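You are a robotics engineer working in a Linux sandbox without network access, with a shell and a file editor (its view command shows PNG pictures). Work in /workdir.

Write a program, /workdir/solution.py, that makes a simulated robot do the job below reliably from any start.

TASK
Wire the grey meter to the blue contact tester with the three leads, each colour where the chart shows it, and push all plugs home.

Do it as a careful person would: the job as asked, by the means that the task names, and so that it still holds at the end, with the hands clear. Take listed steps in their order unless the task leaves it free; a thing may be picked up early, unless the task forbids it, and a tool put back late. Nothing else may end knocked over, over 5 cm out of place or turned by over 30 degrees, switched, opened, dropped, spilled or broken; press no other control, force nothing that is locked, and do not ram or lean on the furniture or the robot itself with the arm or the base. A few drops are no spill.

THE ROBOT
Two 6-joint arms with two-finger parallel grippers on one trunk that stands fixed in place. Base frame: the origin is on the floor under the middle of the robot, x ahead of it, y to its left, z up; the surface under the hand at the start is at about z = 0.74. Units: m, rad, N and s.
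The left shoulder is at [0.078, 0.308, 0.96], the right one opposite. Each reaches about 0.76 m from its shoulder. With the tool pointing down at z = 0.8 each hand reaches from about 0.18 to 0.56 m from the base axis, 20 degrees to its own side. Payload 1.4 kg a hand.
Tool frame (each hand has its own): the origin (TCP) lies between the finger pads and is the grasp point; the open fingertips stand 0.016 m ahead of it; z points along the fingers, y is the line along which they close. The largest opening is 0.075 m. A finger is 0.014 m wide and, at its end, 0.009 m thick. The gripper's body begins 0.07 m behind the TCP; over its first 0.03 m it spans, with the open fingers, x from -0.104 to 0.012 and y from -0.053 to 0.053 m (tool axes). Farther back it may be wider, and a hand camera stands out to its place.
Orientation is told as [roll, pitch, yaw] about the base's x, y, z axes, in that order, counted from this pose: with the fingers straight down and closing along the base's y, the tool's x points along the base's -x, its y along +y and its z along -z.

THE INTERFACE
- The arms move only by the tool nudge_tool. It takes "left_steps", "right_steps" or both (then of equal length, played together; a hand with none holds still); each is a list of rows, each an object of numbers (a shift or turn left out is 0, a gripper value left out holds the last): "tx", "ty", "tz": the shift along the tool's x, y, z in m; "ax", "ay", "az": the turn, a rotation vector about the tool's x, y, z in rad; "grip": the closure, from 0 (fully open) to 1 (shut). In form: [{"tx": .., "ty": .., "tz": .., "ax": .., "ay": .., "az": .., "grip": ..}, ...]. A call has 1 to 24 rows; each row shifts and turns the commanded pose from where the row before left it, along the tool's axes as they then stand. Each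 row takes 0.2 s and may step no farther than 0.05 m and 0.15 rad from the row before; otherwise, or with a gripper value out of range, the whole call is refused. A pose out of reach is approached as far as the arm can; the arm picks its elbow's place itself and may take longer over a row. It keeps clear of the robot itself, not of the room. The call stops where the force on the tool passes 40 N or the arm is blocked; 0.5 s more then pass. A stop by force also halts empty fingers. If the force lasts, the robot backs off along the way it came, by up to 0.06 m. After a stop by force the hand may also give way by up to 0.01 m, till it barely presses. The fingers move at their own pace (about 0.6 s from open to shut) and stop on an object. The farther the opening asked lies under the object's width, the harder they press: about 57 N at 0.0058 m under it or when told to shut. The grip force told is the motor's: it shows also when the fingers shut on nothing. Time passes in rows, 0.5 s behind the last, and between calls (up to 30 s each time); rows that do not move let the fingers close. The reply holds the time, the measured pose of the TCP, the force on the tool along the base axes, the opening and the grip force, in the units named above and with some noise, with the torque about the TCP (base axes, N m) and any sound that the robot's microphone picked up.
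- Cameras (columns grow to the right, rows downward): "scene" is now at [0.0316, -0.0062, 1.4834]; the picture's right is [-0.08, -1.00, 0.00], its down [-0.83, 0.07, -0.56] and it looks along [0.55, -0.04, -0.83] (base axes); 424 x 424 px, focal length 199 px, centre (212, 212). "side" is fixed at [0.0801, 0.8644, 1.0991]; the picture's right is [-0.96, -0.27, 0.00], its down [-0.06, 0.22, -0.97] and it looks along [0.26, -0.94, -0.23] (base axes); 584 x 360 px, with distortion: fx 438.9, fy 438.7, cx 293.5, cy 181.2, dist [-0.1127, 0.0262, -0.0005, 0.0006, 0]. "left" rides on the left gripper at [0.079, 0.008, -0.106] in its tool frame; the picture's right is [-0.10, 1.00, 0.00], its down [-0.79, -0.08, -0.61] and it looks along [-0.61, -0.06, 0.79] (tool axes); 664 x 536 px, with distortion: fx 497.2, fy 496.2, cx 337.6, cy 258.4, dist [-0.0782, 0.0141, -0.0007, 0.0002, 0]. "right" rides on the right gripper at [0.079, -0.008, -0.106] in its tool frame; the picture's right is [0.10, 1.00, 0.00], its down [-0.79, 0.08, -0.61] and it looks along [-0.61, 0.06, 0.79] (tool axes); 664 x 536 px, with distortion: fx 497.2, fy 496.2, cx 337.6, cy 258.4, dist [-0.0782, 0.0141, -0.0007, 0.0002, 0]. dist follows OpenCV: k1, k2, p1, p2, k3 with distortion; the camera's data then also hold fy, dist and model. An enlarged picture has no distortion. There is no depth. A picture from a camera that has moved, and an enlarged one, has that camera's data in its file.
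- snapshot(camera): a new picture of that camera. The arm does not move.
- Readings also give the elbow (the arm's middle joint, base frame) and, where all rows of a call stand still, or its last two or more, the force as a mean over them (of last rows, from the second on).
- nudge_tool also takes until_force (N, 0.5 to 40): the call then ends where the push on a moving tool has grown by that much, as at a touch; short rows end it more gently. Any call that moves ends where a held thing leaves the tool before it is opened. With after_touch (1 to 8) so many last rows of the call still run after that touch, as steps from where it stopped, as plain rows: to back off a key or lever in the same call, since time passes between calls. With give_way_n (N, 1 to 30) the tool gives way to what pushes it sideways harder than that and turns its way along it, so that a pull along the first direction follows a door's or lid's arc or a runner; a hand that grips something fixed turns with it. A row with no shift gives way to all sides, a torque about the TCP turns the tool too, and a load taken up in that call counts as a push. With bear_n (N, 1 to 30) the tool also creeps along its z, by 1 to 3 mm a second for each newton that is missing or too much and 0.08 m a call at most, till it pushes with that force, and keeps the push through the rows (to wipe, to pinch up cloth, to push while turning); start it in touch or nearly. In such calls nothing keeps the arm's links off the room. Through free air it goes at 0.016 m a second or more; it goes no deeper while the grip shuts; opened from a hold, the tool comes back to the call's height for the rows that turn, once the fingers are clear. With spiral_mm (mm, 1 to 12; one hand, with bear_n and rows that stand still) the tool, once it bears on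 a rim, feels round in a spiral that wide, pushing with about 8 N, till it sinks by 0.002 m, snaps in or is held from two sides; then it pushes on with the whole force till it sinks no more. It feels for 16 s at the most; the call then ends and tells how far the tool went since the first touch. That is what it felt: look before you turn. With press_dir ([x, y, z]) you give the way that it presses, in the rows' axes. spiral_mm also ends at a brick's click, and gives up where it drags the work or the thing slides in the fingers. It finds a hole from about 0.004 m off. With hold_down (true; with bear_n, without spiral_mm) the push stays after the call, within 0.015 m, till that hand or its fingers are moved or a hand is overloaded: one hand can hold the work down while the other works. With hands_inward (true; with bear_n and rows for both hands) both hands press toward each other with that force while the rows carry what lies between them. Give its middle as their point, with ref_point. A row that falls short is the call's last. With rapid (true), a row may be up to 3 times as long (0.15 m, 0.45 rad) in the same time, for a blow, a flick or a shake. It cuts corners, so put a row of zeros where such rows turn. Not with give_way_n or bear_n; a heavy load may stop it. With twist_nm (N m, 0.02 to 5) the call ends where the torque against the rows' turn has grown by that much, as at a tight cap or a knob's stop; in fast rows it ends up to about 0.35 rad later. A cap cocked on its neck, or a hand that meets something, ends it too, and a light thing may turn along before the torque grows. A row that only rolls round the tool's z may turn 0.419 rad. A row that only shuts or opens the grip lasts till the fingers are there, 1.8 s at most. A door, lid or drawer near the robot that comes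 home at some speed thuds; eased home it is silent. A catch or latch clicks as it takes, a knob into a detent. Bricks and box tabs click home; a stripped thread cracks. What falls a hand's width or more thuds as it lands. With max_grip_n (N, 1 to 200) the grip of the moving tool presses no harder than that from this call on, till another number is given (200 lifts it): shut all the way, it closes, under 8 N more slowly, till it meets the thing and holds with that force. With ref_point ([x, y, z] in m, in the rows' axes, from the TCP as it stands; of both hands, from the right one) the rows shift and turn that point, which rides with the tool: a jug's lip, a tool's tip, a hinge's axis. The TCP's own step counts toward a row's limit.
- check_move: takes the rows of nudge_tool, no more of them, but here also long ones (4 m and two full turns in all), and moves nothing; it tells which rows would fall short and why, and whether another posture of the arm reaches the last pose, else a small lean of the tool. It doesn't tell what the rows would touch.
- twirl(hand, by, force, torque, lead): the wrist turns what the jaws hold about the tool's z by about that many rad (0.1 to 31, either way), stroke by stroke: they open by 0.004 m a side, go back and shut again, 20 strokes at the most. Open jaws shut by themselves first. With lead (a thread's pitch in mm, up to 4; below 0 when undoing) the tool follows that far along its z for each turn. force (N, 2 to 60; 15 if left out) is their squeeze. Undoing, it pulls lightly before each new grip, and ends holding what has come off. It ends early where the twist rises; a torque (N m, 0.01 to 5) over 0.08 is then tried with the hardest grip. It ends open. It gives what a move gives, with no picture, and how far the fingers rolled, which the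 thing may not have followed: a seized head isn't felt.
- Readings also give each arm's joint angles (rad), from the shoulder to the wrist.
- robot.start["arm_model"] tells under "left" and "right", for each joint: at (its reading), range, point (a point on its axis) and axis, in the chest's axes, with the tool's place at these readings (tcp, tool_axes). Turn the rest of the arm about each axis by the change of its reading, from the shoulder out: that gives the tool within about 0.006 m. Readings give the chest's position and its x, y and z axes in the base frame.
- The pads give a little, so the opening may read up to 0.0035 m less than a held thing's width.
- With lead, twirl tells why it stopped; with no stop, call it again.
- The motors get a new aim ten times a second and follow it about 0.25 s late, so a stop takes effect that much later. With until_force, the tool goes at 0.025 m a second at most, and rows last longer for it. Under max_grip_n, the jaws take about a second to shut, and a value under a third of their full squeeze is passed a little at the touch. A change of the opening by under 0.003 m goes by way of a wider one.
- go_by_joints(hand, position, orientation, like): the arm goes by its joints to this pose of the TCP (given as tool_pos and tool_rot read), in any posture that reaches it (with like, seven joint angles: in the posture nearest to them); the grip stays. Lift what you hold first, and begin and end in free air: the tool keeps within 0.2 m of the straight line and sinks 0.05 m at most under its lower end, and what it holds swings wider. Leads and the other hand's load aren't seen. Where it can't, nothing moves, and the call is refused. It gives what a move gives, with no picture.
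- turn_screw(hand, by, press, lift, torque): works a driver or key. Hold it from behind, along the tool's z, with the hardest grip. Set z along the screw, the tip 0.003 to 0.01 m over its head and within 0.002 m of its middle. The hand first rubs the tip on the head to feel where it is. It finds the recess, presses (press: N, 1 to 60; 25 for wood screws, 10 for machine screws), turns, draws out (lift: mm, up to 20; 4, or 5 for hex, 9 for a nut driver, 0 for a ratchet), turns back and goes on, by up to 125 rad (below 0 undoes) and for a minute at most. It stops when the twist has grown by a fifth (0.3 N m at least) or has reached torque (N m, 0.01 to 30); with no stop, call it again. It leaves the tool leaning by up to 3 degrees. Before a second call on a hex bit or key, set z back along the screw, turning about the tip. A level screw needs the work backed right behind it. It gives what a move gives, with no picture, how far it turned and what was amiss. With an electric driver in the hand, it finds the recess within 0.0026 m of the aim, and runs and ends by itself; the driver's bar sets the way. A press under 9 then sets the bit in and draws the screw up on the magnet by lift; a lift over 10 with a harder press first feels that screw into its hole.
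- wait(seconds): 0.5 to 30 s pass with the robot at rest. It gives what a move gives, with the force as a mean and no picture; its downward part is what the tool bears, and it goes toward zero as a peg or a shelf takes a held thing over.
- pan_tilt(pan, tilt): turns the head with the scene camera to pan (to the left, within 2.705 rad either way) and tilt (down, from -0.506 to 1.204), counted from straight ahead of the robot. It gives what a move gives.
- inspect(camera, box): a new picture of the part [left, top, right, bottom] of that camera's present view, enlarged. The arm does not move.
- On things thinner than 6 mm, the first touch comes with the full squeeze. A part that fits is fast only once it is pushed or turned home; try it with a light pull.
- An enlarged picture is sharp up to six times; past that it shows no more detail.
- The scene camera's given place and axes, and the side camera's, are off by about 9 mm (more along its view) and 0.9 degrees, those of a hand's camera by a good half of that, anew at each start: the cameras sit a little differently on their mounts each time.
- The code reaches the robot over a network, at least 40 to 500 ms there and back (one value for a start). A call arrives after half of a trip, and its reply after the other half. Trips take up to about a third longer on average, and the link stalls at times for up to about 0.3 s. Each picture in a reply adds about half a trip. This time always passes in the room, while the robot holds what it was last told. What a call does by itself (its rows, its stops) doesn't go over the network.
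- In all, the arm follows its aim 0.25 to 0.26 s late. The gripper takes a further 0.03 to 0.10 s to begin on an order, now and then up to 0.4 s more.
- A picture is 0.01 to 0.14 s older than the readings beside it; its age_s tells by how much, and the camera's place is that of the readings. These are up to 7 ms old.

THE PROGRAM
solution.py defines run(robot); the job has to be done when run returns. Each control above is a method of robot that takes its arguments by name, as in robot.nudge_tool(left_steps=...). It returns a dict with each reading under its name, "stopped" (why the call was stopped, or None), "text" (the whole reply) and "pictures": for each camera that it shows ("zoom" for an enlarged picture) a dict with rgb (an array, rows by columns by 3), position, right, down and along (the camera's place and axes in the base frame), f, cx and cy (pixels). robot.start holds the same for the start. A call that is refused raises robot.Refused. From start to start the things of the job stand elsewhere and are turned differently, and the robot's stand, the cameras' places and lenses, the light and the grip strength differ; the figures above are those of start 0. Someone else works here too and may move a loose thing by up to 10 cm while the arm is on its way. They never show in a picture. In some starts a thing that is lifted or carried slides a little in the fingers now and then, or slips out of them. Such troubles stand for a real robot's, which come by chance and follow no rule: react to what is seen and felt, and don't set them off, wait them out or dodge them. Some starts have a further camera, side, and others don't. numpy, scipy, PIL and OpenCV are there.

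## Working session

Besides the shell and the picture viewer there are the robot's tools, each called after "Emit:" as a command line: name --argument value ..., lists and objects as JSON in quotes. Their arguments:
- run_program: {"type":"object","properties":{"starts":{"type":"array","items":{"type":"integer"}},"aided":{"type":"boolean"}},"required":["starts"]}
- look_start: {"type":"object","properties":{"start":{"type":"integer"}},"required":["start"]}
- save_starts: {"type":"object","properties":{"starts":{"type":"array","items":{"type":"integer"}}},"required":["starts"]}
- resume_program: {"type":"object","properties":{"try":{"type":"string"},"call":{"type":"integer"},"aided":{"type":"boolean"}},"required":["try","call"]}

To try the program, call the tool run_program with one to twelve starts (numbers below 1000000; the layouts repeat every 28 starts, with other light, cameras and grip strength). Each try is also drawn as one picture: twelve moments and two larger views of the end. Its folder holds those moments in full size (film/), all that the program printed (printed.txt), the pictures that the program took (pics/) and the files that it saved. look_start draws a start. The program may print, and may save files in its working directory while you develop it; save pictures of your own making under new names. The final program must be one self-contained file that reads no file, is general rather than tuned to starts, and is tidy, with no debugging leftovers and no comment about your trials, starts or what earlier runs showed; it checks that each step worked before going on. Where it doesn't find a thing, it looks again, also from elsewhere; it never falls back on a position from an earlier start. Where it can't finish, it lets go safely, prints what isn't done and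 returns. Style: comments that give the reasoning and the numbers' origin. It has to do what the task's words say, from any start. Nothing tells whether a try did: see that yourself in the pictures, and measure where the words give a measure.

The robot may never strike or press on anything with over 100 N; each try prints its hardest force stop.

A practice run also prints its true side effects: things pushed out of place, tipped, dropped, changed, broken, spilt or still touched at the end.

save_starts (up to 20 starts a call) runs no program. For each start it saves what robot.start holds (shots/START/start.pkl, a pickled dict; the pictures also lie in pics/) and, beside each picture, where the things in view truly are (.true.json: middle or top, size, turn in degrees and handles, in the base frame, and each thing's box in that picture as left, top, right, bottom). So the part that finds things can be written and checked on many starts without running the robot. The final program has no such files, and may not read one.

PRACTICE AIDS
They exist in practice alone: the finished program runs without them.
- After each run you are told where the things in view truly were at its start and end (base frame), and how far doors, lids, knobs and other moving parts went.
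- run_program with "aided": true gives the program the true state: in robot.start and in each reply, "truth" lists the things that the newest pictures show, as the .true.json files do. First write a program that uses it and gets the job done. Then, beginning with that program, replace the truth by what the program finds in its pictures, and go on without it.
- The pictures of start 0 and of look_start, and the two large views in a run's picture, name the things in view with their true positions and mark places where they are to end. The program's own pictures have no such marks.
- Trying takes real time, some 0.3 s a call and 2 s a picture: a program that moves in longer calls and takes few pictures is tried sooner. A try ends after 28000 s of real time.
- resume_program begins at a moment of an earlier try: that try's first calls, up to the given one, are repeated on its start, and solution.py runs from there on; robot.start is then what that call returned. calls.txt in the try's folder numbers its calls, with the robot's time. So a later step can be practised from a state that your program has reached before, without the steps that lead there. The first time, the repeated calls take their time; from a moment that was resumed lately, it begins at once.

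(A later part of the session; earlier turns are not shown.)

```bash
cd /workdir && cat src/10_geometry.py src/50_arm.py
```

```text
import collections
import itertools

import cv2
import numpy as np
from numpy.lib.stride_tricks import sliding_window_view
from scipy.ndimage import gaussian_filter1d, map_coordinates
from scipy.optimize import least_squares
from scipy.spatial import ConvexHull
from scipy.spatial.transform import Rotation

MM = 0.001
DEG = np.pi / 180
UP = np.array([0.0, 0.0, 1.0])
TABLE = 0.74                          # height of the work surface, from the robot's description

COLOURS = ("red", "yellow", "black")

# The boxes' make, measured in pictures. A box's frame lies in the middle of its row of sockets:
# x into the box, y to the left, z up.
PITCH = 44 * MM
SOCKET_Y = np.array([1.5, 0.5, -0.5, -1.5]) * PITCH       # left to right, as on the chart
SOCKET_Z = TABLE + 47 * MM
RING = 8.4 * MM                       # radius of the dark disc round each hole
BOX_HALF_WIDTH, BOX_DEPTH = 100 * MM, 130 * MM
BOX_TOP = {"meter": 70 * MM, "tester": 33 * MM}           # above the sockets
PLATE = ((-0.08, 0.164), (-0.433, 0.433), (0.805, 0.856))  # the robot's own stand, base frame

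# The plugs' make. A plug's frame lies on its axis at the front of its body, x along the pin.
FLAT = 6.7 * MM                       # half the width of the eight-sided body
BODY, BEVEL, TAIL, PIN = 29 * MM, 1.9 * MM, 10.1 * MM, 14.2 * MM
BEVEL_FLAT, TAIL_RADII, CABLE = 5.55 * MM, (4.35 * MM, 2.95 * MM), 2.1 * MM


# ---------------------------------------------------------------- poses (4 x 4 matrices)

def turn(vector):
    return cv2.Rodrigues(np.asarray(vector, float))[0]


def turn_of(matrix):
    return Rotation.from_matrix(matrix).as_rotvec()


def pose(rotation=np.eye(3), place=(0, 0, 0)):
    result = np.eye(4)
    result[:3, :3], result[:3, 3] = rotation, place
    return result


def shift(x=0.0, y=0.0, z=0.0):
    return pose(place=(x, y, z))


def twist(six):
    """The pose of a rotation vector followed by a shift."""
    return pose(turn(six[:3]), six[3:6])


def inverse(frame):
    return pose(frame[:3, :3].T, -frame[:3, :3].T @ frame[:3, 3])


def apply(frame, points):
    return np.asarray(points, float) @ frame[:3, :3].T + frame[:3, 3]


def level(place, heading):
    return pose(turn(UP * heading), place)


def bearing_of(vector):
    return np.arctan2(vector[1], vector[0])


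def heading_of(frame):
    return bearing_of(frame[:, 0])


def distance(a, b):
    return np.linalg.norm(a[:3, 3] - b[:3, 3])


def cuboid(*spans):
    """The corners of a box from its three (low, high) spans."""
    return np.array(list(itertools.product(*spans)), float)


def unit(vectors):
    return vectors / (np.linalg.norm(vectors, axis=-1, keepdims=True) + 1e-12)


def leaning(lean):
    """The tool's axes with the fingers pointing down and, by lean, toward +x."""
    return turn([0, -lean, 0]) @ np.diag([-1.0, 1.0, -1.0])


# ---------------------------------------------------------------- the arms

WIDEST = 75 * MM
# The corner of a fingertip on the camera's side, in the tool frame, and how far its highest point in
# a picture lies outside the pad. With a leaning tool this corner is the hand's lowest point.
TIP, TIP_OUTSIDE = np.array([6.5, 0, 14.5]) * MM, 1.8 * MM
# N m per rad, from the joints' give under a known push. The wrist is soft: 10 N turn it by 9 degrees.
STIFFNESS = np.array([350, 250, 350, 13, 13.5, 12])


SNAG = 9                              # N: twice what a free lead and the joints' friction show, half of what moves a box


class Trouble(Exception):
    """A step did not work."""


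class Caught(Trouble):
    """A lead is caught on the hand or on what it holds."""


class Chain:
    """An arm's joints, from robot.start["arm_model"]: one upright axis, three parallel ones that work in
    an upright plane, and two that meet in the wrist's centre in that plane."""

    JOINTS = [0, 1, 3, 4, 5, 6]       # the third of the seven readings belongs to no joint

    def __init__(self, start, side):
        model = start["arm_model"][side]
        chest = pose(np.array(start["chest axes"]).T, start["chest position"])
        self.at, self.limits, points, axes = (np.array(model[key])[self.JOINTS]
                                              for key in ("at", "range", "point", "axis"))
        self.points, self.axes = apply(chest, points), unit(axes @ chest[:3, :3].T)
        self.tool = chest @ pose(Rotation.from_matrix(np.array(model["tool_axes"]).T).as_matrix(),
                                 model["tcp"])
        wrist = self.points[5] + self.axes[5] * (self.axes[5] @ (self.points[4] - self.points[5]))
        self.wrist = apply(inverse(self.tool), wrist)
        self.lengths = np.linalg.norm(np.diff([*self.points[1:4], wrist], axis=0), axis=1)
        # The two arms are mirror images: some of their axes point the other way.
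        across = np.cross(UP, wrist - self.points[0])
        usual = [UP, across, across, across, np.cross(across, wrist - self.points[3]), self.tool[:3, 2]]
        self.signs, self.zero = np.sign((self.axes * usual).sum(1)), 0.0
        self.zero = self.at - self.solve([self.tool])[0][0]

    def forward(self, angles):
        """The tool's pose, and a point and the direction of each axis."""
        frame, points, axes = np.eye(4), [], []
        for point, axis, angle in zip(self.points, self.axes, angles - self.at):
            points.append(apply(frame, point))
            axes.append(frame[:3, :3] @ axis)
            rotation = turn(axis * angle)
            frame = frame @ pose(rotation, point - rotation @ point)
        return frame @ self.tool, np.array(points), np.array(axes)

    def solve(self, tools):
        """For each pose: the joint angles, the least room (rad) to a joint's end, which is below 0 out of
        reach, and points along the arm from the elbow to the wrist."""
        def dot(a, b):
            return (a * b).sum(-1)
        tools, (upper, fore, last) = np.asarray(tools), self.lengths
        wrist = tools[:, :3, :3] @ self.wrist + tools[:, :3, 3]
        out = unit((wrist - self.points[0]) * [1, 1, 0])
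        side = np.cross(UP, out)
        lateral = dot(tools[:, :3, 2], side)
        down = unit(tools[:, :3, 2] - lateral[:, None] * side)
        ahead, offset = np.cross(down, side), self.points[1] - self.points[0]
        shoulder, knuckle = self.points[0] + out * np.hypot(*offset[:2]) + UP * offset[2], wrist - last * down
        span = np.linalg.norm(knuckle - shoulder, axis=1)
        bend = np.arccos(np.clip((span ** 2 - upper ** 2 - fore ** 2) / (2 * upper * fore), -1, 1))
        rise = np.arctan2((knuckle - shoulder)[:, 2], dot(knuckle - shoulder, out)) \
            + np.arctan2(fore * np.sin(bend), upper + fore * np.cos(bend))
        angles = self.zero + self.signs * np.c_[
            np.arctan2(out[:, 1], out[:, 0]), -rise, bend, rise - bend - np.arctan2(dot(down, out), -down[:, 2]),
            -np.arcsin(np.clip(lateral, -1, 1)),
            np.arctan2(dot(ahead, tools[:, :3, 1]), -dot(ahead, tools[:, :3, 0]))]
        angles = (angles + np.pi) % (2 * np.pi) - np.pi
        room = np.minimum(angles - self.limits[:, 0], self.limits[:, 1] - angles).min(1)
        elbow = shoulder + upper * (out * np.cos(rise)[:, None] + UP * np.sin(rise)[:, None])
        links = np.stack([*np.linspace(elbow, knuckle, 5), wrist], 1)
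        # Near full stretch the elbow's angle says little: count 2 mm of spare length as 0.01 rad.
        return angles, np.minimum(room, (upper + fore - span) / 0.2), links


class Hand:
    """One arm. Poses that go in and out are true ones, as far as pictures have corrected the motors'
    readings (tilt, sag) and the camera's place on the gripper (mount)."""

    def __init__(self, robot, side):
        self.robot, self.side = robot, side
        self.chain = Chain(robot.start, side)
        self.tilt, self.sag, self.levelled = np.eye(3), 0.0, False
        self.snapped = False          # whether a plug was heard to snap home since this was last cleared
        self.note(robot.start)
        self.aim = self.read
        self.mount = inverse(self.read) @ View(robot.start["pictures"][side]).frame
        self.mount_known = False
        self.held = None              # the pose of a held plug in the tool frame
        self.taken = None             # the same, as it was when the fingers shut

    def note(self, reply):
        rotation = Rotation.from_euler("xyz", reply[self.side + "_tool_rot"]).as_matrix()
        self.read = pose(rotation @ leaning(0), reply[self.side + "_tool_pos"])
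        self.opening = reply[self.side + "_opening"]
        self.force = np.array(reply[self.side + "_ft_force"])
        self.snapped |= "snap" in str(reply.get("heard"))

    @property
    def pose(self):
        return pose(self.tilt @ self.read[:3, :3], self.read[:3, 3] - UP * self.sag)

    def as_read(self, true):
        read = np.array(true)
        read[..., :3, :3] = self.tilt.T @ read[..., :3, :3]
        read[..., 2, 3] += self.sag
        return read

    def level_on(self, seen, heading):
        """Correct the readings by a box's face, which in truth stands upright at the sockets' height with
        this heading. Returns the face's frame as the corrected hand sees it."""
        fix, tool = turn(UP * heading) @ seen[:3, :3].T, self.pose[:3, 3]
        place = tool + fix @ (seen[:3, 3] - tool)
        self.tilt, self.sag, self.levelled = fix @ self.tilt, self.sag + place[2] - SOCKET_Z, True
        return level([*place[:2], SOCKET_Z], heading)

    def send(self, rows, limit=None):
        guard = {} if limit is None else {"until_force": limit}
        for first in range(0, len(rows), 24):
            try:
                reply = self.robot.nudge_tool(**{self.side + "_steps": rows[first:first + 24]}, **guard)
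            except self.robot.Refused as refusal:
                self.aim = self.read
                raise Trouble(f"the {self.side} arm refused a move ({refusal})") from refusal
            self.note(reply)
            if reply["stopped"] or "out of reach" in reply["text"]:
                self.aim = self.read  # the robot now aims at where the tool stands
                trace("STOP", reply["stopped"], self.force)
                raise (Caught if limit else Trouble)(
                    f"the {self.side} arm was stopped ({reply['stopped'] or 'out of reach'})")

    def steer(self, aims, step, limit=None):
        """Lead the aim through these aims in straight legs, by rows of at most this step; with a limit (N),
        slowly and only until the push has grown by that much."""
        rows, start = [], self.aim
        for aim in aims:
            swing, way = turn_of(start[:3, :3].T @ aim[:3, :3]), aim[:3, 3] - start[:3, 3]
            count = int(max(np.linalg.norm(way) / step, np.linalg.norm(swing) / min(8 * step, 0.14))) + 1
            for i in range(count):
                along = (start[:3, :3] @ turn(swing * i / count)).T @ way
                rows.append(dict(zip(("tx", "ty", "tz", "ax", "ay", "az"),
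                                     map(float, np.r_[along, swing] / count))))
            start = aim
        self.send(rows, limit)
        self.aim = start

    def move(self, *poses, step=15 * MM, limit=None):
        self.steer(self.as_read(poses), step, limit)
        # In free air the tool rests up to 10 mm off its aim. If more, either something holds the hand
        # or the robot has held the aim back.
        for last in (False, True):
            RES.append(eul(inverse(self.aim) @ self.read))
            if distance(self.aim, self.read) < (20 if last else 12) * MM:
                return
            trace("OFF", eul(inverse(self.aim) @ self.read), self.force)
            if np.linalg.norm(self.force) > 6:
                self.steer([self.read], step)
                raise Caught(f"something holds the {self.side} hand")
            self.aim = self.read
            if last:
                raise Trouble(f"the {self.side} arm did not get where it was sent")
            self.steer(self.as_read(poses[-1:]), step, limit)

    def nudge(self, way):
        """Shift the aim along the base axes, keeping whatever lead it has on the tool."""
        self.steer([shift(*way) @ self.aim], 5 * MM)

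    def settle(self, target, within):
        """Joint friction leaves the tool some millimetres off its aim: work that off, unless it touches."""
        self.steer([shift(*(self.aim - self.read)[:3, 3]) @ self.as_read(target)], 10 * MM)
        for _ in range(6):
            miss = target[:3, 3] - self.pose[:3, 3]
            if np.linalg.norm(miss) < within or np.linalg.norm(self.force) > 9:
                break
            self.nudge(0.7 * np.clip(miss, -4 * MM, 4 * MM))

    def lower(self, target, spare=0.5 * MM):
        """Feel for the table, which should lie this far under the hand at the target, and rise by as much.
        Returns how far above the target the hand then stands."""
        touch = shift(z=-spare) @ target
        self.settle(shift(z=15 * MM) @ touch, 2 * MM)
        self.settle(shift(z=3.5 * MM) @ touch, 0.7 * MM)
        free = min(self.force[2], 2)
        for _ in range(10):
            miss = touch[:3, 3] - self.pose[:3, 3]
            if miss[2] > 2.5 * MM or self.force[2] > free + 5:
                break
            self.nudge([*0.5 * miss[:2], -MM])
        high = self.pose[2, 3] - touch[2, 3]
        self.nudge(spare * UP)
        return high

    def press(self, target, point, force, lead):
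        """Aim so that the tool stands at the target while this point of it pushes with this force: each
        joint is sent ahead by as much as it gives under its share of the load."""
        aim = self.as_read(target)
        angles = self.chain.solve([aim])[0][0]
        tool, points, axes = self.chain.forward(angles)
        ahead = self.chain.forward(angles + np.cross(axes, point - points) @ force / STIFFNESS)[0]
        self.steer([shift(*lead) @ ahead @ inverse(tool) @ aim], 4 * MM)

    def grip(self, opening):
        if opening == 0 or abs(opening - self.opening) > 3 * MM:      # a smaller change goes by a wider opening
            self.send([{"grip": float(1 - opening / WIDEST)}])

    def look(self, at=None):
        """A picture of the hand's camera; enlarged to the points at, if these are given."""
        if at is None:
            reply = self.robot.snapshot(camera=self.side)
        else:
            box = View(self.robot.start["pictures"][self.side], self.pose @ self.mount).box_round(at)
            reply = self.robot.inspect(camera=self.side, box=box)
        picture = reply["pictures"][self.side if at is None else "zoom"]
        if self.side + "_tool_pos" in reply:
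            self.note(reply)
        return View(picture, self.pose @ self.mount)

    def find_mount(self, view):
        """The camera sits up to a centimetre off its given place: the fingertips in its picture tell."""
        tips = None if self.mount_known else self.tips_seen(view)
        if tips is not None:
            self.mount, self.mount_known = shift(*(TIP - tips)) @ self.mount, True

    def tips_seen(self, view):
        """Where the picture puts the middle between the fingertips, in the tool frame; None if they do
        not stand out. The fingers are dark wedges that point to the top of the picture."""
        light = view.rgb.max(2)
        smooth = np.log(cv2.blur(light, (3, 3)) + 5)
        y, x = np.mgrid[-14:15, -14:15]
        wedge, clear = (y > 2) & (np.abs(x) < 2 + y / 6), (np.hypot(x, y) > 5) & (y < np.abs(x) - 9)
        score = cv2.erode(smooth, clear.astype(np.uint8), borderType=cv2.BORDER_REPLICATE) \
            - cv2.dilate(smooth, wedge.astype(np.uint8), borderType=cv2.BORDER_REPLICATE)
        half, tips = self.opening / 2 + TIP_OUTSIDE, []
        for u, v in view.pixels(apply(self.pose, TIP + [[0, -half, 0], [0, half, 0]])).astype(int):
            found = peaks(score[v - 55:v + 56, u - 55:u + 56], 0.25, 1, 1)     # 55 px are 15 mm
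            if not found:
                return None
            u, v = u + found[0][1] - 55, v + found[0][0] - 55
            fine = cv2.resize(light[v - 10:v + 11, u - 8:u + 9], None, fx=4, fy=4,
                              interpolation=cv2.INTER_CUBIC)
            rows, columns = np.nonzero(fine < (np.median(fine[:16]) + np.percentile(fine, 5)) / 2)
            if len(rows) == 0:
                return None
            top = [columns[rows < rows.min() + 5].mean() + 0.5, rows.min()]
            tips.append(np.array(top) / 4 - 0.5 + [u - 8, v - 10])
        rays = view.rays(tips) @ self.pose[:3, :3]
        rays /= np.linalg.norm(rays[:, [0, 2]], axis=1, keepdims=True)
        left, right = self.mount[:3, 3] + rays * 2 * half / (rays[1, 1] - rays[0, 1])
        return (left + right) / 2 if np.abs(right - left)[[0, 2]].max() < 1.5 * MM else None
```

```bash
cd /workdir && cat src/55_room.py src/20_view.py
```

```text
# ---------------------------------------------------------------- the room

def skin(*spans):
    """Points about 12 mm apart on a cuboid whose spans are given in mm."""
    lines = [np.linspace(low, high, int((high - low) / 12) + 2) for low, high in spans]
    points = np.array(list(itertools.product(*lines)))
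    return points[np.any((points == points.min(0)) | (points == points.max(0)), axis=1)] * MM


# The hand in the tool frame, from the robot's description, from pictures and from where it touches. A
# finger widens in steps toward its root; its y counts from its pad.
FINGER_STEPS = [((-7, 7), (0, 9), (8.3, 14.5)), ((-34.5, 7), (0, 15), (-12.8, 8.3)),
                ((-57.4, 9), (0, 24), (-35, -12.8)), ((-94, 12), (0, 28), (-70, -35))]
LEDGE = np.array([[x, 0, -12.8] for x in range(-55, -35, 2)]) * MM      # passes close over the tester's edge
FINGER = np.vstack([skin(*spans) for spans in FINGER_STEPS] + [LEDGE])
PALM = np.vstack([skin((-104, 12), (-53, 53), (-100, -70)), skin((-77, -11), (-33, 33), (-200, -100)),
                  skin((-11, 70), (-15, 15), (-135, -105)), skin((70, 102), (-25, 25), (-131, -99))])
ARM_RADII = np.array([60, 50, 45, 45, 45, 45]) * MM       # elbow, along the forearm, wrist
PLUG = cuboid((REAR - TAIL, PIN), (-FLAT, FLAT), (-FLAT, FLAT))


def hand_points(opening):
    finger = FINGER + [0, opening / 2, 0]
    return np.vstack([finger, finger * [1, -1, 1], PALM])


def arm_screens(hand):
    """The corners of the parts of an arm that may hide the table: the upper arm and each step of the fingers."""
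    elbow, ball = hand.chain.solve([hand.read])[2][0, 0], cuboid(*[(-50 * MM, 50 * MM)] * 3)
    fingers = [(cuboid(*spans) * MM + [0, hand.opening / 2, 0]) * [1, side, 1]
               for spans in FINGER_STEPS for side in (1, -1)]
    return [np.vstack([ball + hand.chain.points[0] + 0.08 * UP, ball + elbow]), *apply(hand.pose, fingers)]


def outside(points, frame, spans):
    """How far points lie outside a cuboid (at least); below 0 inside it."""
    local, (low, high) = apply(inverse(frame), points), np.transpose(spans)
    x, y, z = np.moveaxis(np.maximum(low - local, local - high), -1, 0)
    return np.maximum(np.maximum(x, y), z)


class Room:
    """What stands where, as far as it is known, and how the arms can move in it."""

    def __init__(self, hands):
        foot = ((-0.05, 0.05), (-0.05, 0.05), (0.85, 1.0))    # what each arm stands on
        self.stand = [(np.eye(4), PLATE)] + [(shift(*hand.chain.points[0][:2]), foot) for hand in hands]
        self.boxes, self.faces = {}, {}
        self.middle = None            # on the table between the boxes' fronts, x toward the chart
        self.wall = None
        self.front = None             # the table's front edge, along the middle's x
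        self.seated = set()           # the jobs that are done

    def socket(self, job):
        return self.boxes[job.box] @ shift(y=SOCKET_Y[job.socket])

    def on_table(self, points):
        """The table is 0.79 m wide, and ends just behind the boxes."""
        depth, width = apply(inverse(self.middle), points)[..., 0], apply(inverse(self.wall), points)[..., 1]
        return (depth > self.front + 8 * MM) & (depth < 0.16) & (width > 3 * MM) & (width < 0.79)

    def screens(self, hands):
        """The corners of things that hide the table behind them."""
        return [corners for hand in hands for corners in arm_screens(hand)] \
            + [box_corners(name, frame, 3 * MM) for name, frame in self.boxes.items()] \
            + [apply(self.socket(job), PLUG * 1.4) for job in self.seated] \
            + [apply(frame, cuboid(*(np.array(spans) + [-10 * MM, 10 * MM]))) for frame, spans in self.stand]

    def obstacles(self):
        """(frame, spans) of everything that the arms have to keep off, except the table."""
        wide, high = (-2, 2), (-1, 2)
        found = self.stand + [(self.wall, (wide, (-1, 0), high)), (self.middle, ((0.18, 1), wide, high))]
        found += [(frame, box_spans(name)) for name, frame in self.boxes.items()]
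        found += [(self.socket(job), ((REAR - TAIL, 0), (-FLAT, FLAT), (-FLAT, FLAT))) for job in self.seated]
        return found

    def gaps(self, points):
        return np.min([outside(points, *obstacle) for obstacle in self.obstacles()], axis=0)

    def in_sight(self, eye, point):
        return self.gaps(np.linspace(point, eye, 60)[:-6]).min() > 5 * MM

    def margins(self, hand, poses, opening, held=None):
        """For each pose: the room in the joints (rad), the gap (m) between arm and obstacles, and the
        arm's height over the table."""
        def placed(frames):
            return points @ frames[:, :3, :3].transpose(0, 2, 1) + frames[:, None, :3, 3]
        poses, points = np.asarray(poses), hand_points(opening)
        if held is not None:
            points = np.vstack([points, apply(held, PLUG)])
        _, room, links = hand.chain.solve(hand.as_read(poses))
        # The robot keeps off its plate by its own readings, so the hand must be clear as read too.
        gap = np.min([self.gaps(placed(poses)).min(1), (self.gaps(links) - ARM_RADII).min(1),
                      outside(placed(hand.as_read(poses)), np.eye(4), PLATE).min(1) + 2 * MM], axis=0)
        return room, gap, placed(poses)[..., 2].min(1) - TABLE

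    def strain(self, hand, poses, opening, least=5 * MM):
        """0 where the arm can take all these poses with ease, up to 2 where it just can, else infinite."""
        if hand.chain.solve(hand.as_read(poses))[1].min() < 0.03:
            return np.inf
        room, gap, _ = (margin.min() for margin in self.margins(hand, poses, opening))
        return np.inf if gap < least else max(1 - room / 0.2, 0) + max(1 - gap / (25 * MM), 0)

    def easiest(self, hand, stations, least):
        """The stations that the hand can take, the easiest first; among equals the earlier."""
        strains = [self.strain(hand, [station], hand.opening, least) + 0.02 * i for i, station in enumerate(stations)]
        return [stations[i] for i in np.argsort(strains) if strains[i] < np.inf]

    def lookouts(self, hand, point, heading):
        """Poses in which the hand's camera shows this point of the table in the middle of the half of its
        picture that the fingers leave free. That is 66 degrees down when the fingers hang straight."""
        stations = []
        for swing, height, lean in itertools.product(np.array([0, 25, -25, 50, -50, 90, -90, 140, -140]) * DEG,
                                                     (0.075, 0.135), np.array([20, 0, 35]) * DEG):
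            eye = leaning(lean) @ hand.mount[:3, 3]
            back = (height + eye[2]) / np.tan(66 * DEG - lean) + eye[0]
            station = level(point, heading + swing) @ pose(leaning(lean), [-back, 0, height])
            if self.in_sight((station @ hand.mount)[:3, 3], point):
                stations.append(station)
        return self.easiest(hand, stations, 12 * MM)

    def way(self, hand, goal):
        """Legs of poses from the hand to the goal: straight up, across by the joints and straight down,
        at the lowest height that keeps 30 mm off everything, or as far off as the two ends are."""
        def over(end):                # drawn in by 50 mm where the arm would be at full stretch
            top = shift(z=max(height - end[2, 3], 0)) @ end
            stretched = height > end[2, 3] and hand.chain.solve(hand.as_read([top]))[1][0] < 0.01
            return shift(*stretched * 50 * MM * unit((hand.chain.points[0] - top[:3, 3]) * [1, 1, 0])) @ top
        best = (-np.inf, None)
        for height in TABLE + np.array([0, 0.07, 0.11, 0.15, 0.2, 0.26, 0.33]):
            tops = [over(hand.pose), over(goal)]
            angles = hand.chain.solve(hand.as_read(tops))[0]
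            count = int(max(distance(*tops) / 0.03, np.ptp(angles, axis=0).max() / 0.1)) + 2
            across = np.array([hand.chain.forward(step)[0] for step in np.linspace(*angles, count)])
            across[:, :3, :3], across[:, 2, 3] = hand.tilt @ across[:, :3, :3], across[:, 2, 3] - hand.sag
            poses = [*np.linspace(hand.pose, tops[0], 6), *across, *np.linspace(tops[1], goal, 6)]
            room, gap, heights = self.margins(hand, poses, hand.opening, hand.held)
            spare = min(gap.min() - min(gap[0], gap[-1], 30 * MM), heights[6:-6].min() - 30 * MM)
            if room.min() > min(room[0], 0) - 0.001 and spare > best[0]:
                best = spare, [[tops[0]], across[1:], [goal]], gap.min() - min(gap[0], gap[-1], 3 * MM)
                if spare > -MM:
                    break
        if best[1] is None or best[2] < -MM:
            raise Trouble(f"no free way for the {hand.side} arm")
        return best[1]

    def travel(self, hand, goal):
        """Each leg is a call of its own, because the arm cuts corners within a call."""
        for leg, step in zip(self.way(hand, goal), (25 * MM, 45 * MM, 20 * MM)):
            if len(leg) > 1 or distance(leg[0], hand.pose) > 8 * MM:
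                hand.move(*leg, step=step, limit=None if hand.held is None else SNAG)


# ---------------------------------------------------------------- pictures

class View:
    """A picture with its lens and the best known pose of its camera."""

    def __init__(self, picture, frame=None):
        self.rgb = picture["rgb"].astype(np.float32)
        self.size = np.array(self.rgb.shape[1::-1])
        self.focal = np.array([picture["f"], picture.get("fy", picture["f"])])
        self.centre = np.array([picture["cx"], picture["cy"]]) - 0.5      # pixel middles are whole
        self.dist = np.array(picture.get("dist", np.zeros(5)), float)
        axes = np.array([picture["right"], picture["down"], picture["along"]]).T
        told = pose(Rotation.from_matrix(axes).as_matrix(), picture["position"])
        self.frame = told if frame is None else frame

    def pixels(self, points):
        local = apply(inverse(self.frame), points)
        depth = np.maximum(local[..., 2], 1e-3)
        x, y = local[..., 0] / depth, local[..., 1] / depth
        k1, k2, p1, p2, _ = self.dist
        r2 = np.minimum(x * x + y * y, 2.0)       # the lens model does not hold far outside
        radial = 1 + k1 * r2 + k2 * r2 * r2
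        bent = np.stack([x * radial + 2 * p1 * x * y + p2 * (r2 + 2 * x * x),
                         y * radial + 2 * p2 * x * y + p1 * (r2 + 2 * y * y)], -1)
        return bent * self.focal + self.centre

    def rays(self, pixels):
        """Directions through the pixels, scaled to a depth of 1."""
        flat = (np.asarray(pixels, float) - self.centre) / self.focal
        flat = cv2.undistortPoints(flat.reshape(-1, 1, 2), np.eye(3), self.dist).reshape(flat.shape)
        return np.concatenate([flat, np.ones_like(flat[..., :1])], -1) @ self.frame[:3, :3].T

    def on_plane(self, pixels, point, normal):
        rays, eye = self.rays(pixels), self.frame[:3, 3]
        return eye + rays * ((point - eye) @ normal / (rays @ normal))[..., None]

    def inside(self, pixels, border=0):
        return np.all((pixels >= border) & (pixels <= self.size - 1 - border), -1)

    def flatten(self, points, image=None):
        """The picture resampled on a grid of points, and which of these it shows."""
        pixels = self.pixels(points).astype(np.float32)
        flat = cv2.remap(self.rgb if image is None else image, pixels[..., 0], pixels[..., 1],
                         cv2.INTER_LINEAR, borderMode=cv2.BORDER_REPLICATE)
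        return flat, self.inside(pixels)

    def box_round(self, points):
        """The box [left, top, right, bottom] to enlarge so that it shows these points."""
        pixels = self.pixels(points).reshape(-1, 2)
        share = np.clip((np.ptp(pixels, axis=0) / self.size).max(), 1 / 6, 1)     # sharp up to 6x
        span = self.size * share
        corner = np.clip((pixels.min(0) + pixels.max(0) - span) / 2, 0, self.size - span)
        return [int(round(value)) for value in (*corner, *(corner + span))]


def sample(image, pixels):
    where = [pixels[..., 1], pixels[..., 0]]
    if image.ndim == 2:
        return map_coordinates(image, where, order=1, mode="nearest")
    return np.stack([sample(image[..., i], pixels) for i in range(image.shape[2])], -1)


def grid(frame, axis_a, values_a, axis_b, values_b):
    """Points of a plane of the frame: rows run along axis_a, columns along axis_b."""
    local = np.zeros((len(values_a), len(values_b), 3))
    local[..., axis_a], local[..., axis_b] = np.meshgrid(values_a, values_b, indexing="ij")
    return apply(frame, local)


def mean_under(image, mask):
    return cv2.filter2D(image, -1, (mask / mask.sum()).astype(np.float32),
                        borderType=cv2.BORDER_REPLICATE)


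def peaks(score, least, spacing, most):
    """(row, column, value) of the highest points of a score picture, best first."""
    score, found = score.astype(np.float32), []
    while len(found) < most and score.max() > least:
        row, column = np.unravel_index(score.argmax(), score.shape)
        found.append((row, column, float(score[row, column])))
        cv2.circle(score, (int(column), int(row)), int(spacing), float(least) - 1, -1)
    return found


def summit(profiles):
    """Where each profile (last axis) is highest, to a fraction of a step, and how high."""
    top = np.clip(profiles.argmax(-1), 1, profiles.shape[-1] - 2)[..., None]
    a, b, c = (np.take_along_axis(profiles, top + i, -1)[..., 0] for i in (-1, 0, 1))
    return top[..., 0] + np.clip(0.5 * (a - c) / np.minimum(a - 2 * b + c, -1e-9), -1, 1), b


def ramp(value, low, high):
    return np.clip((value - low) / (high - low), 0, 1).astype(np.float32)


def colour_match(rgb, table, colour):
    """0 to 1: how much each pixel has a lead's colour. Log ratios to the table in the same picture take out
    light and colour cast. Red and yellow leads reach 1.1 and more, well over brass and the tan wall. Black
    plastic may shine as light as a shadow, but is 0.25 bluer than the tan table; the blue paint is 1 bluer."""
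    red, green, blue = np.moveaxis(np.log((rgb + 8) / (table + 8)), -1, 0)
    if colour == "red":
        return ramp(red - np.maximum(green, blue), 0.25, 0.65)
    if colour == "yellow":
        return ramp(np.minimum(red, green) - blue, 0.35, 0.85)
    return ramp(-blue, 0.15, 0.4) * ramp(blue - red, 0.03, 0.14) * ramp(blue - red, 0.7, 0.5)
```

```bash
cd /workdir && cat src/40_plugs.py
```

```text
# ---------------------------------------------------------------- seeing the plugs

def solid(rings, sides, longest=3 * MM):
    """Corners and edges of a convex prism with these (x, half width) rings. The edges are cut into pieces
    no longer than this, each given by its two ends and the outward normals of its two faces."""
    angles = (np.arange(sides) + 0.5) * 2 * np.pi / sides
    circle = np.c_[0 * angles, np.cos(angles), np.sin(angles)] / np.cos(np.pi / sides)
    corners = np.array([circle * half + [x, 0, 0] for x, half in rings])
    after = np.roll(corners, -1, axis=1)
    normals = unit(np.cross(corners[1:] - corners[:-1], after[:-1] - corners[:-1]))
    ends = np.tile([[[1.0, 0, 0]]], (1, sides, 1))
    faces = np.concatenate([ends, normals, -ends])
    round_edges = np.stack([corners, after, faces[:-1], faces[1:]], 2)
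    long_edges = np.stack([corners[:-1], corners[1:], normals, np.roll(normals, 1, axis=1)], 2)
    pieces = []
    for start, end, *sides in np.concatenate([round_edges, long_edges]).reshape(-1, 4, 3):
        cuts = np.linspace(start, end, int(np.linalg.norm(end - start) / longest) + 2)
        pieces += [[a, b, *sides] for a, b in zip(cuts[:-1], cuts[1:])]
    return corners.reshape(-1, 3), np.array(pieces)


REAR = -BODY - BEVEL
BODY_RINGS = [(0, FLAT), (-BODY, FLAT), (REAR, BEVEL_FLAT)]
BODY_CORNERS, BODY_EDGES = solid(BODY_RINGS, 8)
TAIL_CORNERS, TAIL_EDGES = solid([(REAR, TAIL_RADII[0]), (REAR - TAIL, TAIL_RADII[1])], 16)
LEAD_CORNERS, _ = solid([(REAR - TAIL, CABLE), (REAR - TAIL - 10 * MM, CABLE)], 8)
EDGES = np.concatenate([BODY_EDGES, TAIL_EDGES])
OF_BODY = np.arange(len(EDGES)) < len(BODY_EDGES)
FINE_EDGES = np.concatenate([solid(BODY_RINGS, 8, 1.5 * MM)[1], TAIL_EDGES])


def hull_mask(shape, *point_sets):
    mask = np.zeros(shape, np.uint8)
    for points in point_sets:
        cv2.fillConvexPoly(mask, cv2.convexHull(np.round(points * 8).astype(np.int32)), 1, shift=3)
    return mask


class Ground:
    """A picture thrown onto the level of the lying plugs' axes, at 1 px per mm, rows along x."""

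    def __init__(self, view, middle, reach, room, arms):
        span = np.arange(-reach, reach, MM)
        self.eye = view.frame[:3, 3]
        self.points = grid(shift(middle[0], middle[1], TABLE + FLAT), 0, span, 1, span)
        flat, self.shown = view.flatten(self.points)
        self.shown &= room.on_table(self.points) & ((self.points - self.eye) @ view.frame[:3, 2] > 0)
        for corners in room.screens(arms):
            if corners[:, 2].max() < self.eye[2] or np.all((corners - self.eye) @ view.frame[:3, 2] > 0):
                self.shown &= hull_mask(self.shown.shape, self.cells(corners)[:, ::-1]) == 0
        # Most of what lies round a plug is table.
        self.table = np.median(flat[self.shown], axis=0) if self.shown.any() else np.full(3, 128.0)
        self.match = {colour: colour_match(flat, self.table, colour) * self.shown for colour in COLOURS}

    def cells(self, points):
        """(row, column) at which the camera shows these points."""
        height = self.eye[2] - self.points[0, 0, 2]
        drop = np.maximum(self.eye[2] - points[..., 2:], height / 20)
        return (self.eye + (points - self.eye) * height / drop - self.points[0, 0])[..., :2] / MM

    def hides(self, point):
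        return sample(self.shown.astype(np.float32), self.cells(point[None])[..., ::-1])[0] < 0.5

    def plugs(self, colour, headings=np.arange(0, 360, 10) * DEG, expected=()):
        """(score, frame) of what looks like a plug of this colour, best first."""
        own, found = self.match[colour], []
        # What is hidden, by another lead too, may or may not be the plug.
        hidden = np.clip(sum(self.match.values()) - own + ~self.shown, 0, 1 - own)
        layers = np.pad(np.dstack([own + 0.5 * hidden, own + 0.15 * hidden]), [(75, 75), (75, 75), (0, 0)])
        # 9 mm fit into a plug's body and not into a lead.
        seeds = [peak[:2] for peak in peaks(cv2.blur(own, (9, 9)) - cv2.blur(own, (41, 41)), 0.35, 22, 8)]
        for row, column in seeds + [self.cells(place).astype(int) for place in expected]:
            window, place = layers[row:row + 151, column:column + 151], self.points[row, column]
            scores = [self.likeness(window, place, heading) for heading in headings]
            step, i, j = np.unravel_index(np.argmax(scores), np.shape(scores))
            frame = level(place + [(i - 15) * MM, (j - 15) * MM, 0], headings[step])
            found.append((np.max(scores), frame @ shift(BODY / 2)))
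        found.sort(key=lambda plug: -plug[0])
        return [(score, frame) for i, (score, frame) in enumerate(found)
                if score > 0.45 and all(distance(frame, other) > 12 * MM for _, other in found[:i])]

    def likeness(self, window, place, heading):
        """How well a plug with this heading fits at each cell within 15 mm of the place. A plug is
        coloured over its body and tail and not beside or ahead of them, which tells it from a lead or
        a patch of that colour, and tells its front from its rear."""
        frame = level(place, heading) @ shift(BODY / 2)
        inner, outer = (sliding_window_view(window[..., i], (31, 31)) for i in (0, 1))

        def drawn(*solids):
            parts = [self.cells(apply(frame, part)) - self.cells(place) + 60 for part in solids]
            return hull_mask((121, 121), *[part[:, ::-1] for part in parts])

        def mean(layer, mask):
            return layer[rows[::3], columns[::3]].sum(0) / max(len(rows[::3]), 1)
        body, whole = drawn(BODY_CORNERS), drawn(BODY_CORNERS, TAIL_CORNERS, LEAD_CORNERS)
        away = cv2.distanceTransform(1 - whole, cv2.DIST_L2, 3)
        border = (away > 1.5) & (away < 5.5) & (cv2.distanceTransform(1 - body, cv2.DIST_L2, 3) < 8)
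        ahead = drawn(BODY_CORNERS + [14 * MM, 0, 0]) & (away > 3)
        tail = drawn(TAIL_CORNERS, LEAD_CORNERS) & (1 - body)
        fill = mean(inner, cv2.erode(body, np.ones((3, 3))))
        return np.minimum(fill, 0.75 * fill + 0.3 * mean(inner, tail)) - mean(outer, border) - 0.4 * mean(outer, ahead)

    def lead_at(self, colour, frames):
        """Of these frames, the one behind which 15 mm of lead of this colour lie; None if there is none."""
        line = np.arange(-15, 1)[:, None] * [MM, 0, 0]
        cells = self.cells(np.array([apply(frame, line) for frame in frames]))
        scores = sample(cv2.blur(self.match[colour], (3, 3)), cells[..., ::-1]).mean(1)
        return frames[scores.argmax()] if scores.max() > 0.25 else None

    def lead(self, colour, plug):
        """Frames 10 mm apart along the first 0.2 m of a plug's lead, x toward the plug."""
        frames = [plug @ shift(REAR - TAIL, 0, CABLE - FLAT)]
        while len(frames) < 20:
            frame = self.lead_at(colour, [frames[-1] @ level([0, side * MM, 0], bend * DEG)
                                          for bend in range(-40, 41, 10) for side in (0, -2, 2)])
            if frame is None:
                break
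            frames.append(frame @ shift(-10 * MM))
        return frames[1:]

    def lost_ends(self, colour):
        """Where leads of this colour run out of sight: frames as if their plugs lay just beyond."""
        rim = cv2.dilate((~self.shown).astype(np.uint8), np.ones((13, 13)))
        for row, column, _ in peaks(cv2.blur(self.match[colour], (3, 3)) * rim, 0.5, 25, 6):
            frames = [level(self.points[row, column], heading * DEG) for heading in range(0, 360, 10)]
            frames = [frame for frame in frames if self.hides(apply(frame, [20 * MM, 0, 0]))]
            frame = self.lead_at(colour, frames) if frames else None
            if frame is not None:
                yield frame @ shift(TAIL - REAR)

    def litter(self, frame, lengths, widths, but=None):
        """The share of a patch of table, with these spans (mm) in the frame, that leads and plugs cover."""
        cells = self.cells(grid(frame, 0, np.arange(*lengths) * MM, 1, np.arange(*widths) * MM))
        return sum(sample(self.match[colour], cells[..., ::-1]).mean() for colour in COLOURS if colour != but)

    def litter_beside(self, frame, middle):
        """How much other leads cover the table where the fingers come down beside this place (mm)."""
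        return sum(self.litter(frame, (middle - 15, middle + 15), span) for span in ((11, 22), (-22, -11)))


def plug_marks(view, frame):
    """The pieces of edge that the camera sees of a plug at this pose: their ends in the plug's frame,
    their normals and lengths in the picture, and which of them lie on the plug's outline."""
    eye = apply(inverse(frame), view.frame[:3, 3])
    facing = (np.einsum("eij,ej->ei", EDGES[:, 2:], eye - EDGES[:, 0]) > 0).sum(1)
    ends = view.pixels(apply(frame, EDGES[:, :2]))
    middles, normals = ends.mean(1), unit(ends[:, 1] - ends[:, 0]) @ [[0, 1], [-1, 0]]
    body, tail, lead = (view.pixels(apply(frame, part)) for part in (BODY_CORNERS, TAIL_CORNERS, LEAD_CORNERS))
    centres = np.where(OF_BODY[:, None], body.mean(0), tail.mean(0))
    normals *= np.sign(((middles - centres) * normals).sum(1, keepdims=True))

    def within(part):
        sides = ConvexHull(part).equations
        return (middles @ sides[:, :2].T + sides[:, 2]).max(1) < 1
    from_behind = eye[0] < REAR
    hidden = within(lead) | np.where(OF_BODY, within(tail) & from_behind, within(body) & (not from_behind))
    outline = (facing == 1) & ~np.where(OF_BODY, within(tail), within(body))
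    # The tail is nearly round: along it only its outline shows.
    sharp = OF_BODY | (EDGES[:, 0, 0] == EDGES[:, 1, 0])
    keep = ((facing == 1) | ((facing == 2) & sharp)) & ~hidden & view.inside(middles, 6)
    return EDGES[keep, :2], normals[keep], np.linalg.norm(ends[:, 1] - ends[:, 0], axis=1)[keep], outline[keep]


def fit_plug(view, match, frame, slack, reaches):
    """Draw a plug's pose onto the edges in the picture: first its outline onto the colour's border,
    then all edges onto the steepest change nearby. slack (3 rad, 3 m, in the plug's axes) is how far
    the given pose is trusted. Returns the pose and the share of the outline that was found."""
    first, slack, six = frame, np.asarray(slack), np.zeros(6)
    pixel = distance(frame, view.frame) / view.focal[0]
    for reach in reaches:
        pieces, normals, _, outline = plug_marks(view, frame)
        spots = apply(frame, pieces[:, :1] + np.linspace(0.15, 0.85, 6)[:, None] * np.diff(pieces, axis=1))
        offsets = np.arange(-1.0, 1.01, 0.05) * max(reach / pixel, 2.0)
        lines = view.pixels(spots)[:, :, None] + normals[:, None, None] * offsets[:, None]
        blur = max(0.8 / (offsets[1] - offsets[0]), 1.0)
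        drop = -gaussian_filter1d(sample(match, lines).mean(1), 2 * blur, order=1) * 5 * blur
        change = np.linalg.norm(gaussian_filter1d(sample(view.rgb, lines).mean(1), blur, axis=1, order=1),
                                axis=2) * 2.5 * blur
        near = np.exp(-0.5 * (offsets / offsets[-1]) ** 2)
        if reach > 0.9 * MM:
            where, height = summit(drop * near)
            weight = np.clip(height / 0.5, 0, 1) * outline
        else:
            where, height = summit(change * near)
            weight = np.clip((height - 2) / 12, 0, 1) * np.where(outline, 1, 0.6)
        weight *= (where > 1) & (where < len(offsets) - 2)
        model = pieces.mean(1)
        target = view.pixels(apply(frame, model)) + normals * np.interp(where, np.arange(41), offsets)[:, None]
        scale = max(reach / 5 / pixel, 0.4)

        def gaps(six):
            return ((view.pixels(apply(first @ twist(six), model)) - target) * normals).sum(1)

        def misses(six):
            off = gaps(six) / scale
            return np.r_[weight * off / (1 + off ** 2) ** 0.4, six / slack]
        six = least_squares(misses, six, x_scale=[0.01] * 3 + [MM] * 3, xtol=1e-4, ftol=1e-4).x
        frame = first @ twist(six)
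    found = weight * np.exp(-0.5 * (gaps(six) / max(0.15 * MM / pixel, 0.6)) ** 2)
    return frame, found[outline].mean()


def held_marks(view, upright, roll):
    """The pieces of edge that show of a plug between the pads, rolled about its axis from this frame: their
    middles, their lengths and outward normals in the picture, their places along the plug, and how much
    lighter than the inner face the outer one shines."""
    frame = upright @ pose(turn([roll, 0, 0]))
    ends = apply(frame, FINE_EDGES[:, :2])
    x, y, z = apply(inverse(upright), ends.mean(1)).T
    sights = unit(apply(inverse(frame), view.frame[:3, 3]) - FINE_EDGES[:, 0])
    facing = np.einsum("eij,ej->ei", FINE_EDGES[:, 2:], sights)
    ring, outline = FINE_EDGES[:, 0, 0] == FINE_EDGES[:, 1, 0], facing.min(1) < 0
    # The pads cover the sides and the lead hangs before the bottom.
    keep = (facing.max(1) > 0) & (np.abs(y) < FLAT - 0.8 * MM) & ((z > 0) | (np.abs(y) > 2.5 * MM)) \
        & (ring | outline | (x > REAR))
    middles, axis = ends[keep].mean(1), frame[:3, 3] + x[keep, None] * frame[:3, 0]
    normals = np.diff(view.pixels(ends[keep]), axis=1)[:, 0] @ [[0, 1], [-1, 0]]
    normals *= np.sign((normals * (view.pixels(middles) - view.pixels(axis))).sum(1, keepdims=True))
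    # The more a face is seen edge on, the more it mirrors.
    step = np.ptp((1 - np.clip(facing, 0, 1)) ** 3, axis=1) * (ring | outline) * (x < 0.1 * MM - BODY)
    return middles, np.linalg.norm(normals, axis=1), unit(normals), x[keep], step[keep]


def edge_field(view, sigma):
    """For each pixel: the direction of a thin edge, doubled so that dark-to-light and light-to-dark are the
    same (12 grey levels count as half an edge); and the slope of blue, which only mirroring adds to a plug."""
    down, right = np.array(np.gradient(cv2.GaussianBlur(view.rgb, (0, 0), sigma), axis=(0, 1))) * sigma * 2.5
    doubled = ((right + 1j * down) ** 2).mean(2)
    size = np.sqrt(np.abs(doubled)).astype(np.float32) + 1e-6
    disc = cv2.getStructuringElement(cv2.MORPH_ELLIPSE, (2 * int(2 * sigma) + 1,) * 2)
    thin = cv2.morphologyEx(size, cv2.MORPH_TOPHAT, disc)
    doubled *= thin / (thin + 12) / size ** 2
    slopes = np.tanh(np.dstack([right[..., 2], down[..., 2]]) / 60)
    return np.dstack([doubled.real, doubled.imag, slopes]).astype(np.float32)


def held_plug(view, guess):
    """The pose of a plug between the pads, which leave it free to slide and to pitch, and how many mm of edge
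    show ahead of its shoulder. The camera sees it from behind, and its faces mirror the box, so its outline is
    of little use. First the shoulder is found, which tells place and roll; then the front edge, which tells
    the pitch; then both are refined."""
    def steps(span, step):
        return np.arange(-span, span + step / 2, step)

    def shown(points, normals):
        seen = cv2.remap(field, view.pixels(points).astype(np.float32), None, cv2.INTER_LINEAR)
        return np.maximum((seen[..., :2] @ [1, 1j] * (normals @ [1, -1j]) ** 2).real, 0), (seen[..., 2:] * normals).sum(-1)
    pixel, pivot = distance(guess, view.frame) / view.focal[0], shift(-BODY, 0, FLAT)
    plug, roll, fits = guess, 0.0, {}
    sight = unit((guess @ pivot - view.frame)[:3, 3])
    across = unit(np.cross(sight, guess[:3, 1]))
    # Each stage: the part, the blur (mm), turns (roll, pitch, yaw; degrees) and shifts (along the line of
    # sight, sideways, up; mm) to try.
    for part, blur, turns, moves in (
            ("rear", 0.15, (np.arange(-15, 23, 7.5), [0], [0]), ([0], steps(1, 0.2), steps(7, 0.15))),
            ("rear", 0.08, (steps(4, 2), [0], [0]), (steps(6, 1), steps(0.2, 0.1), steps(0.3, 0.1))),
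            ("front", 0.09, ([0], steps(21, 0.3), steps(2.4, 0.8)), ([0], [0], [0])),
            ("all", 0.06, (steps(2, 1), steps(0.3, 0.15), steps(0.4, 0.2)),
             (steps(2, 0.5), steps(0.1, 0.05), steps(0.1, 0.05)))):
        sigma, best = blur * MM / pixel, (-np.inf, None, None)
        field = edge_field(view, sigma)
        moves = cuboid(*moves) * MM @ [sight, np.cross(across, sight), across]
        for more, pitch, yaw in cuboid(*turns) * DEG:
            upright = plug @ pivot @ pose(turn([0, pitch, yaw])) @ inverse(pivot)
            middles, lengths, normals, xs, step = held_marks(view, upright, roll + more)
            length = np.diff(view.pixels(apply(upright @ pivot, [[0, 0, 0], [BODY, 0, 0]])), axis=0)[0, 1]
            rear = xs < 0.1 * MM - BODY
            used = {"rear": rear, "front": ~rear | (xs < REAR - 0.1 * MM), "all": rear | ~rear}[part]
            used = used & (rear | (abs(length) > 5 * sigma))
            edge, slope = shown(middles[used] + moves[:, None], normals[used])
            scores = (edge - 0.05 + 2 * (part != "front") * step[used] * slope) @ lengths[used] * pixel / MM
            scores -= 0.2 * np.abs(((plug @ pivot - guess @ pivot)[:3, 3] + moves) @ sight) / MM
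            # An edge of the box beyond the plug would pass for its front, if the top between were not bare.
            front, backs = used & (xs > -0.1 * MM), np.arange(4 * sigma, length - 5 * sigma, sigma) / length * BODY
            if len(backs) and front.any():
                between, _ = shown(middles[front] - backs[:, None, None] * upright[:3, 0], normals[front])
                scores -= (between @ lengths[front]).max() * pixel / MM
            if scores.max() > best[0]:
                best = scores.max(), shift(*moves[scores.argmax()]) @ upright, roll + more
        fits[part], plug, roll = best
    return plug, fits["front"]


def covered(view, plug, colour):
    """The share of a held plug's rear end that has another hue than its own: a lead lies in front of it."""
    rear = np.vstack([BODY_CORNERS[BODY_CORNERS[:, 0] == REAR], TAIL_CORNERS])
    pixels = view.rgb[hull_mask(view.rgb.shape[:2], view.pixels(apply(plug, rear))) > 0]
    return np.mean(np.any([(colour_match(pixels, np.full(3, 128.0), hue) > 0.4) != (hue == colour)
                           for hue in ("red", "yellow")], axis=0))


def plug_shows(view, socket, colour, table):
    """How much of this colour shows where a plug in this socket has the rear half of its body."""
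    points = grid(socket, 0, np.arange(-27, -11) * MM, 1, np.arange(-10, 11) * MM)
    across = colour_match(view.flatten(points)[0], table, colour).mean(0)
    return sliding_window_view(across, 9).mean(1).max()
```

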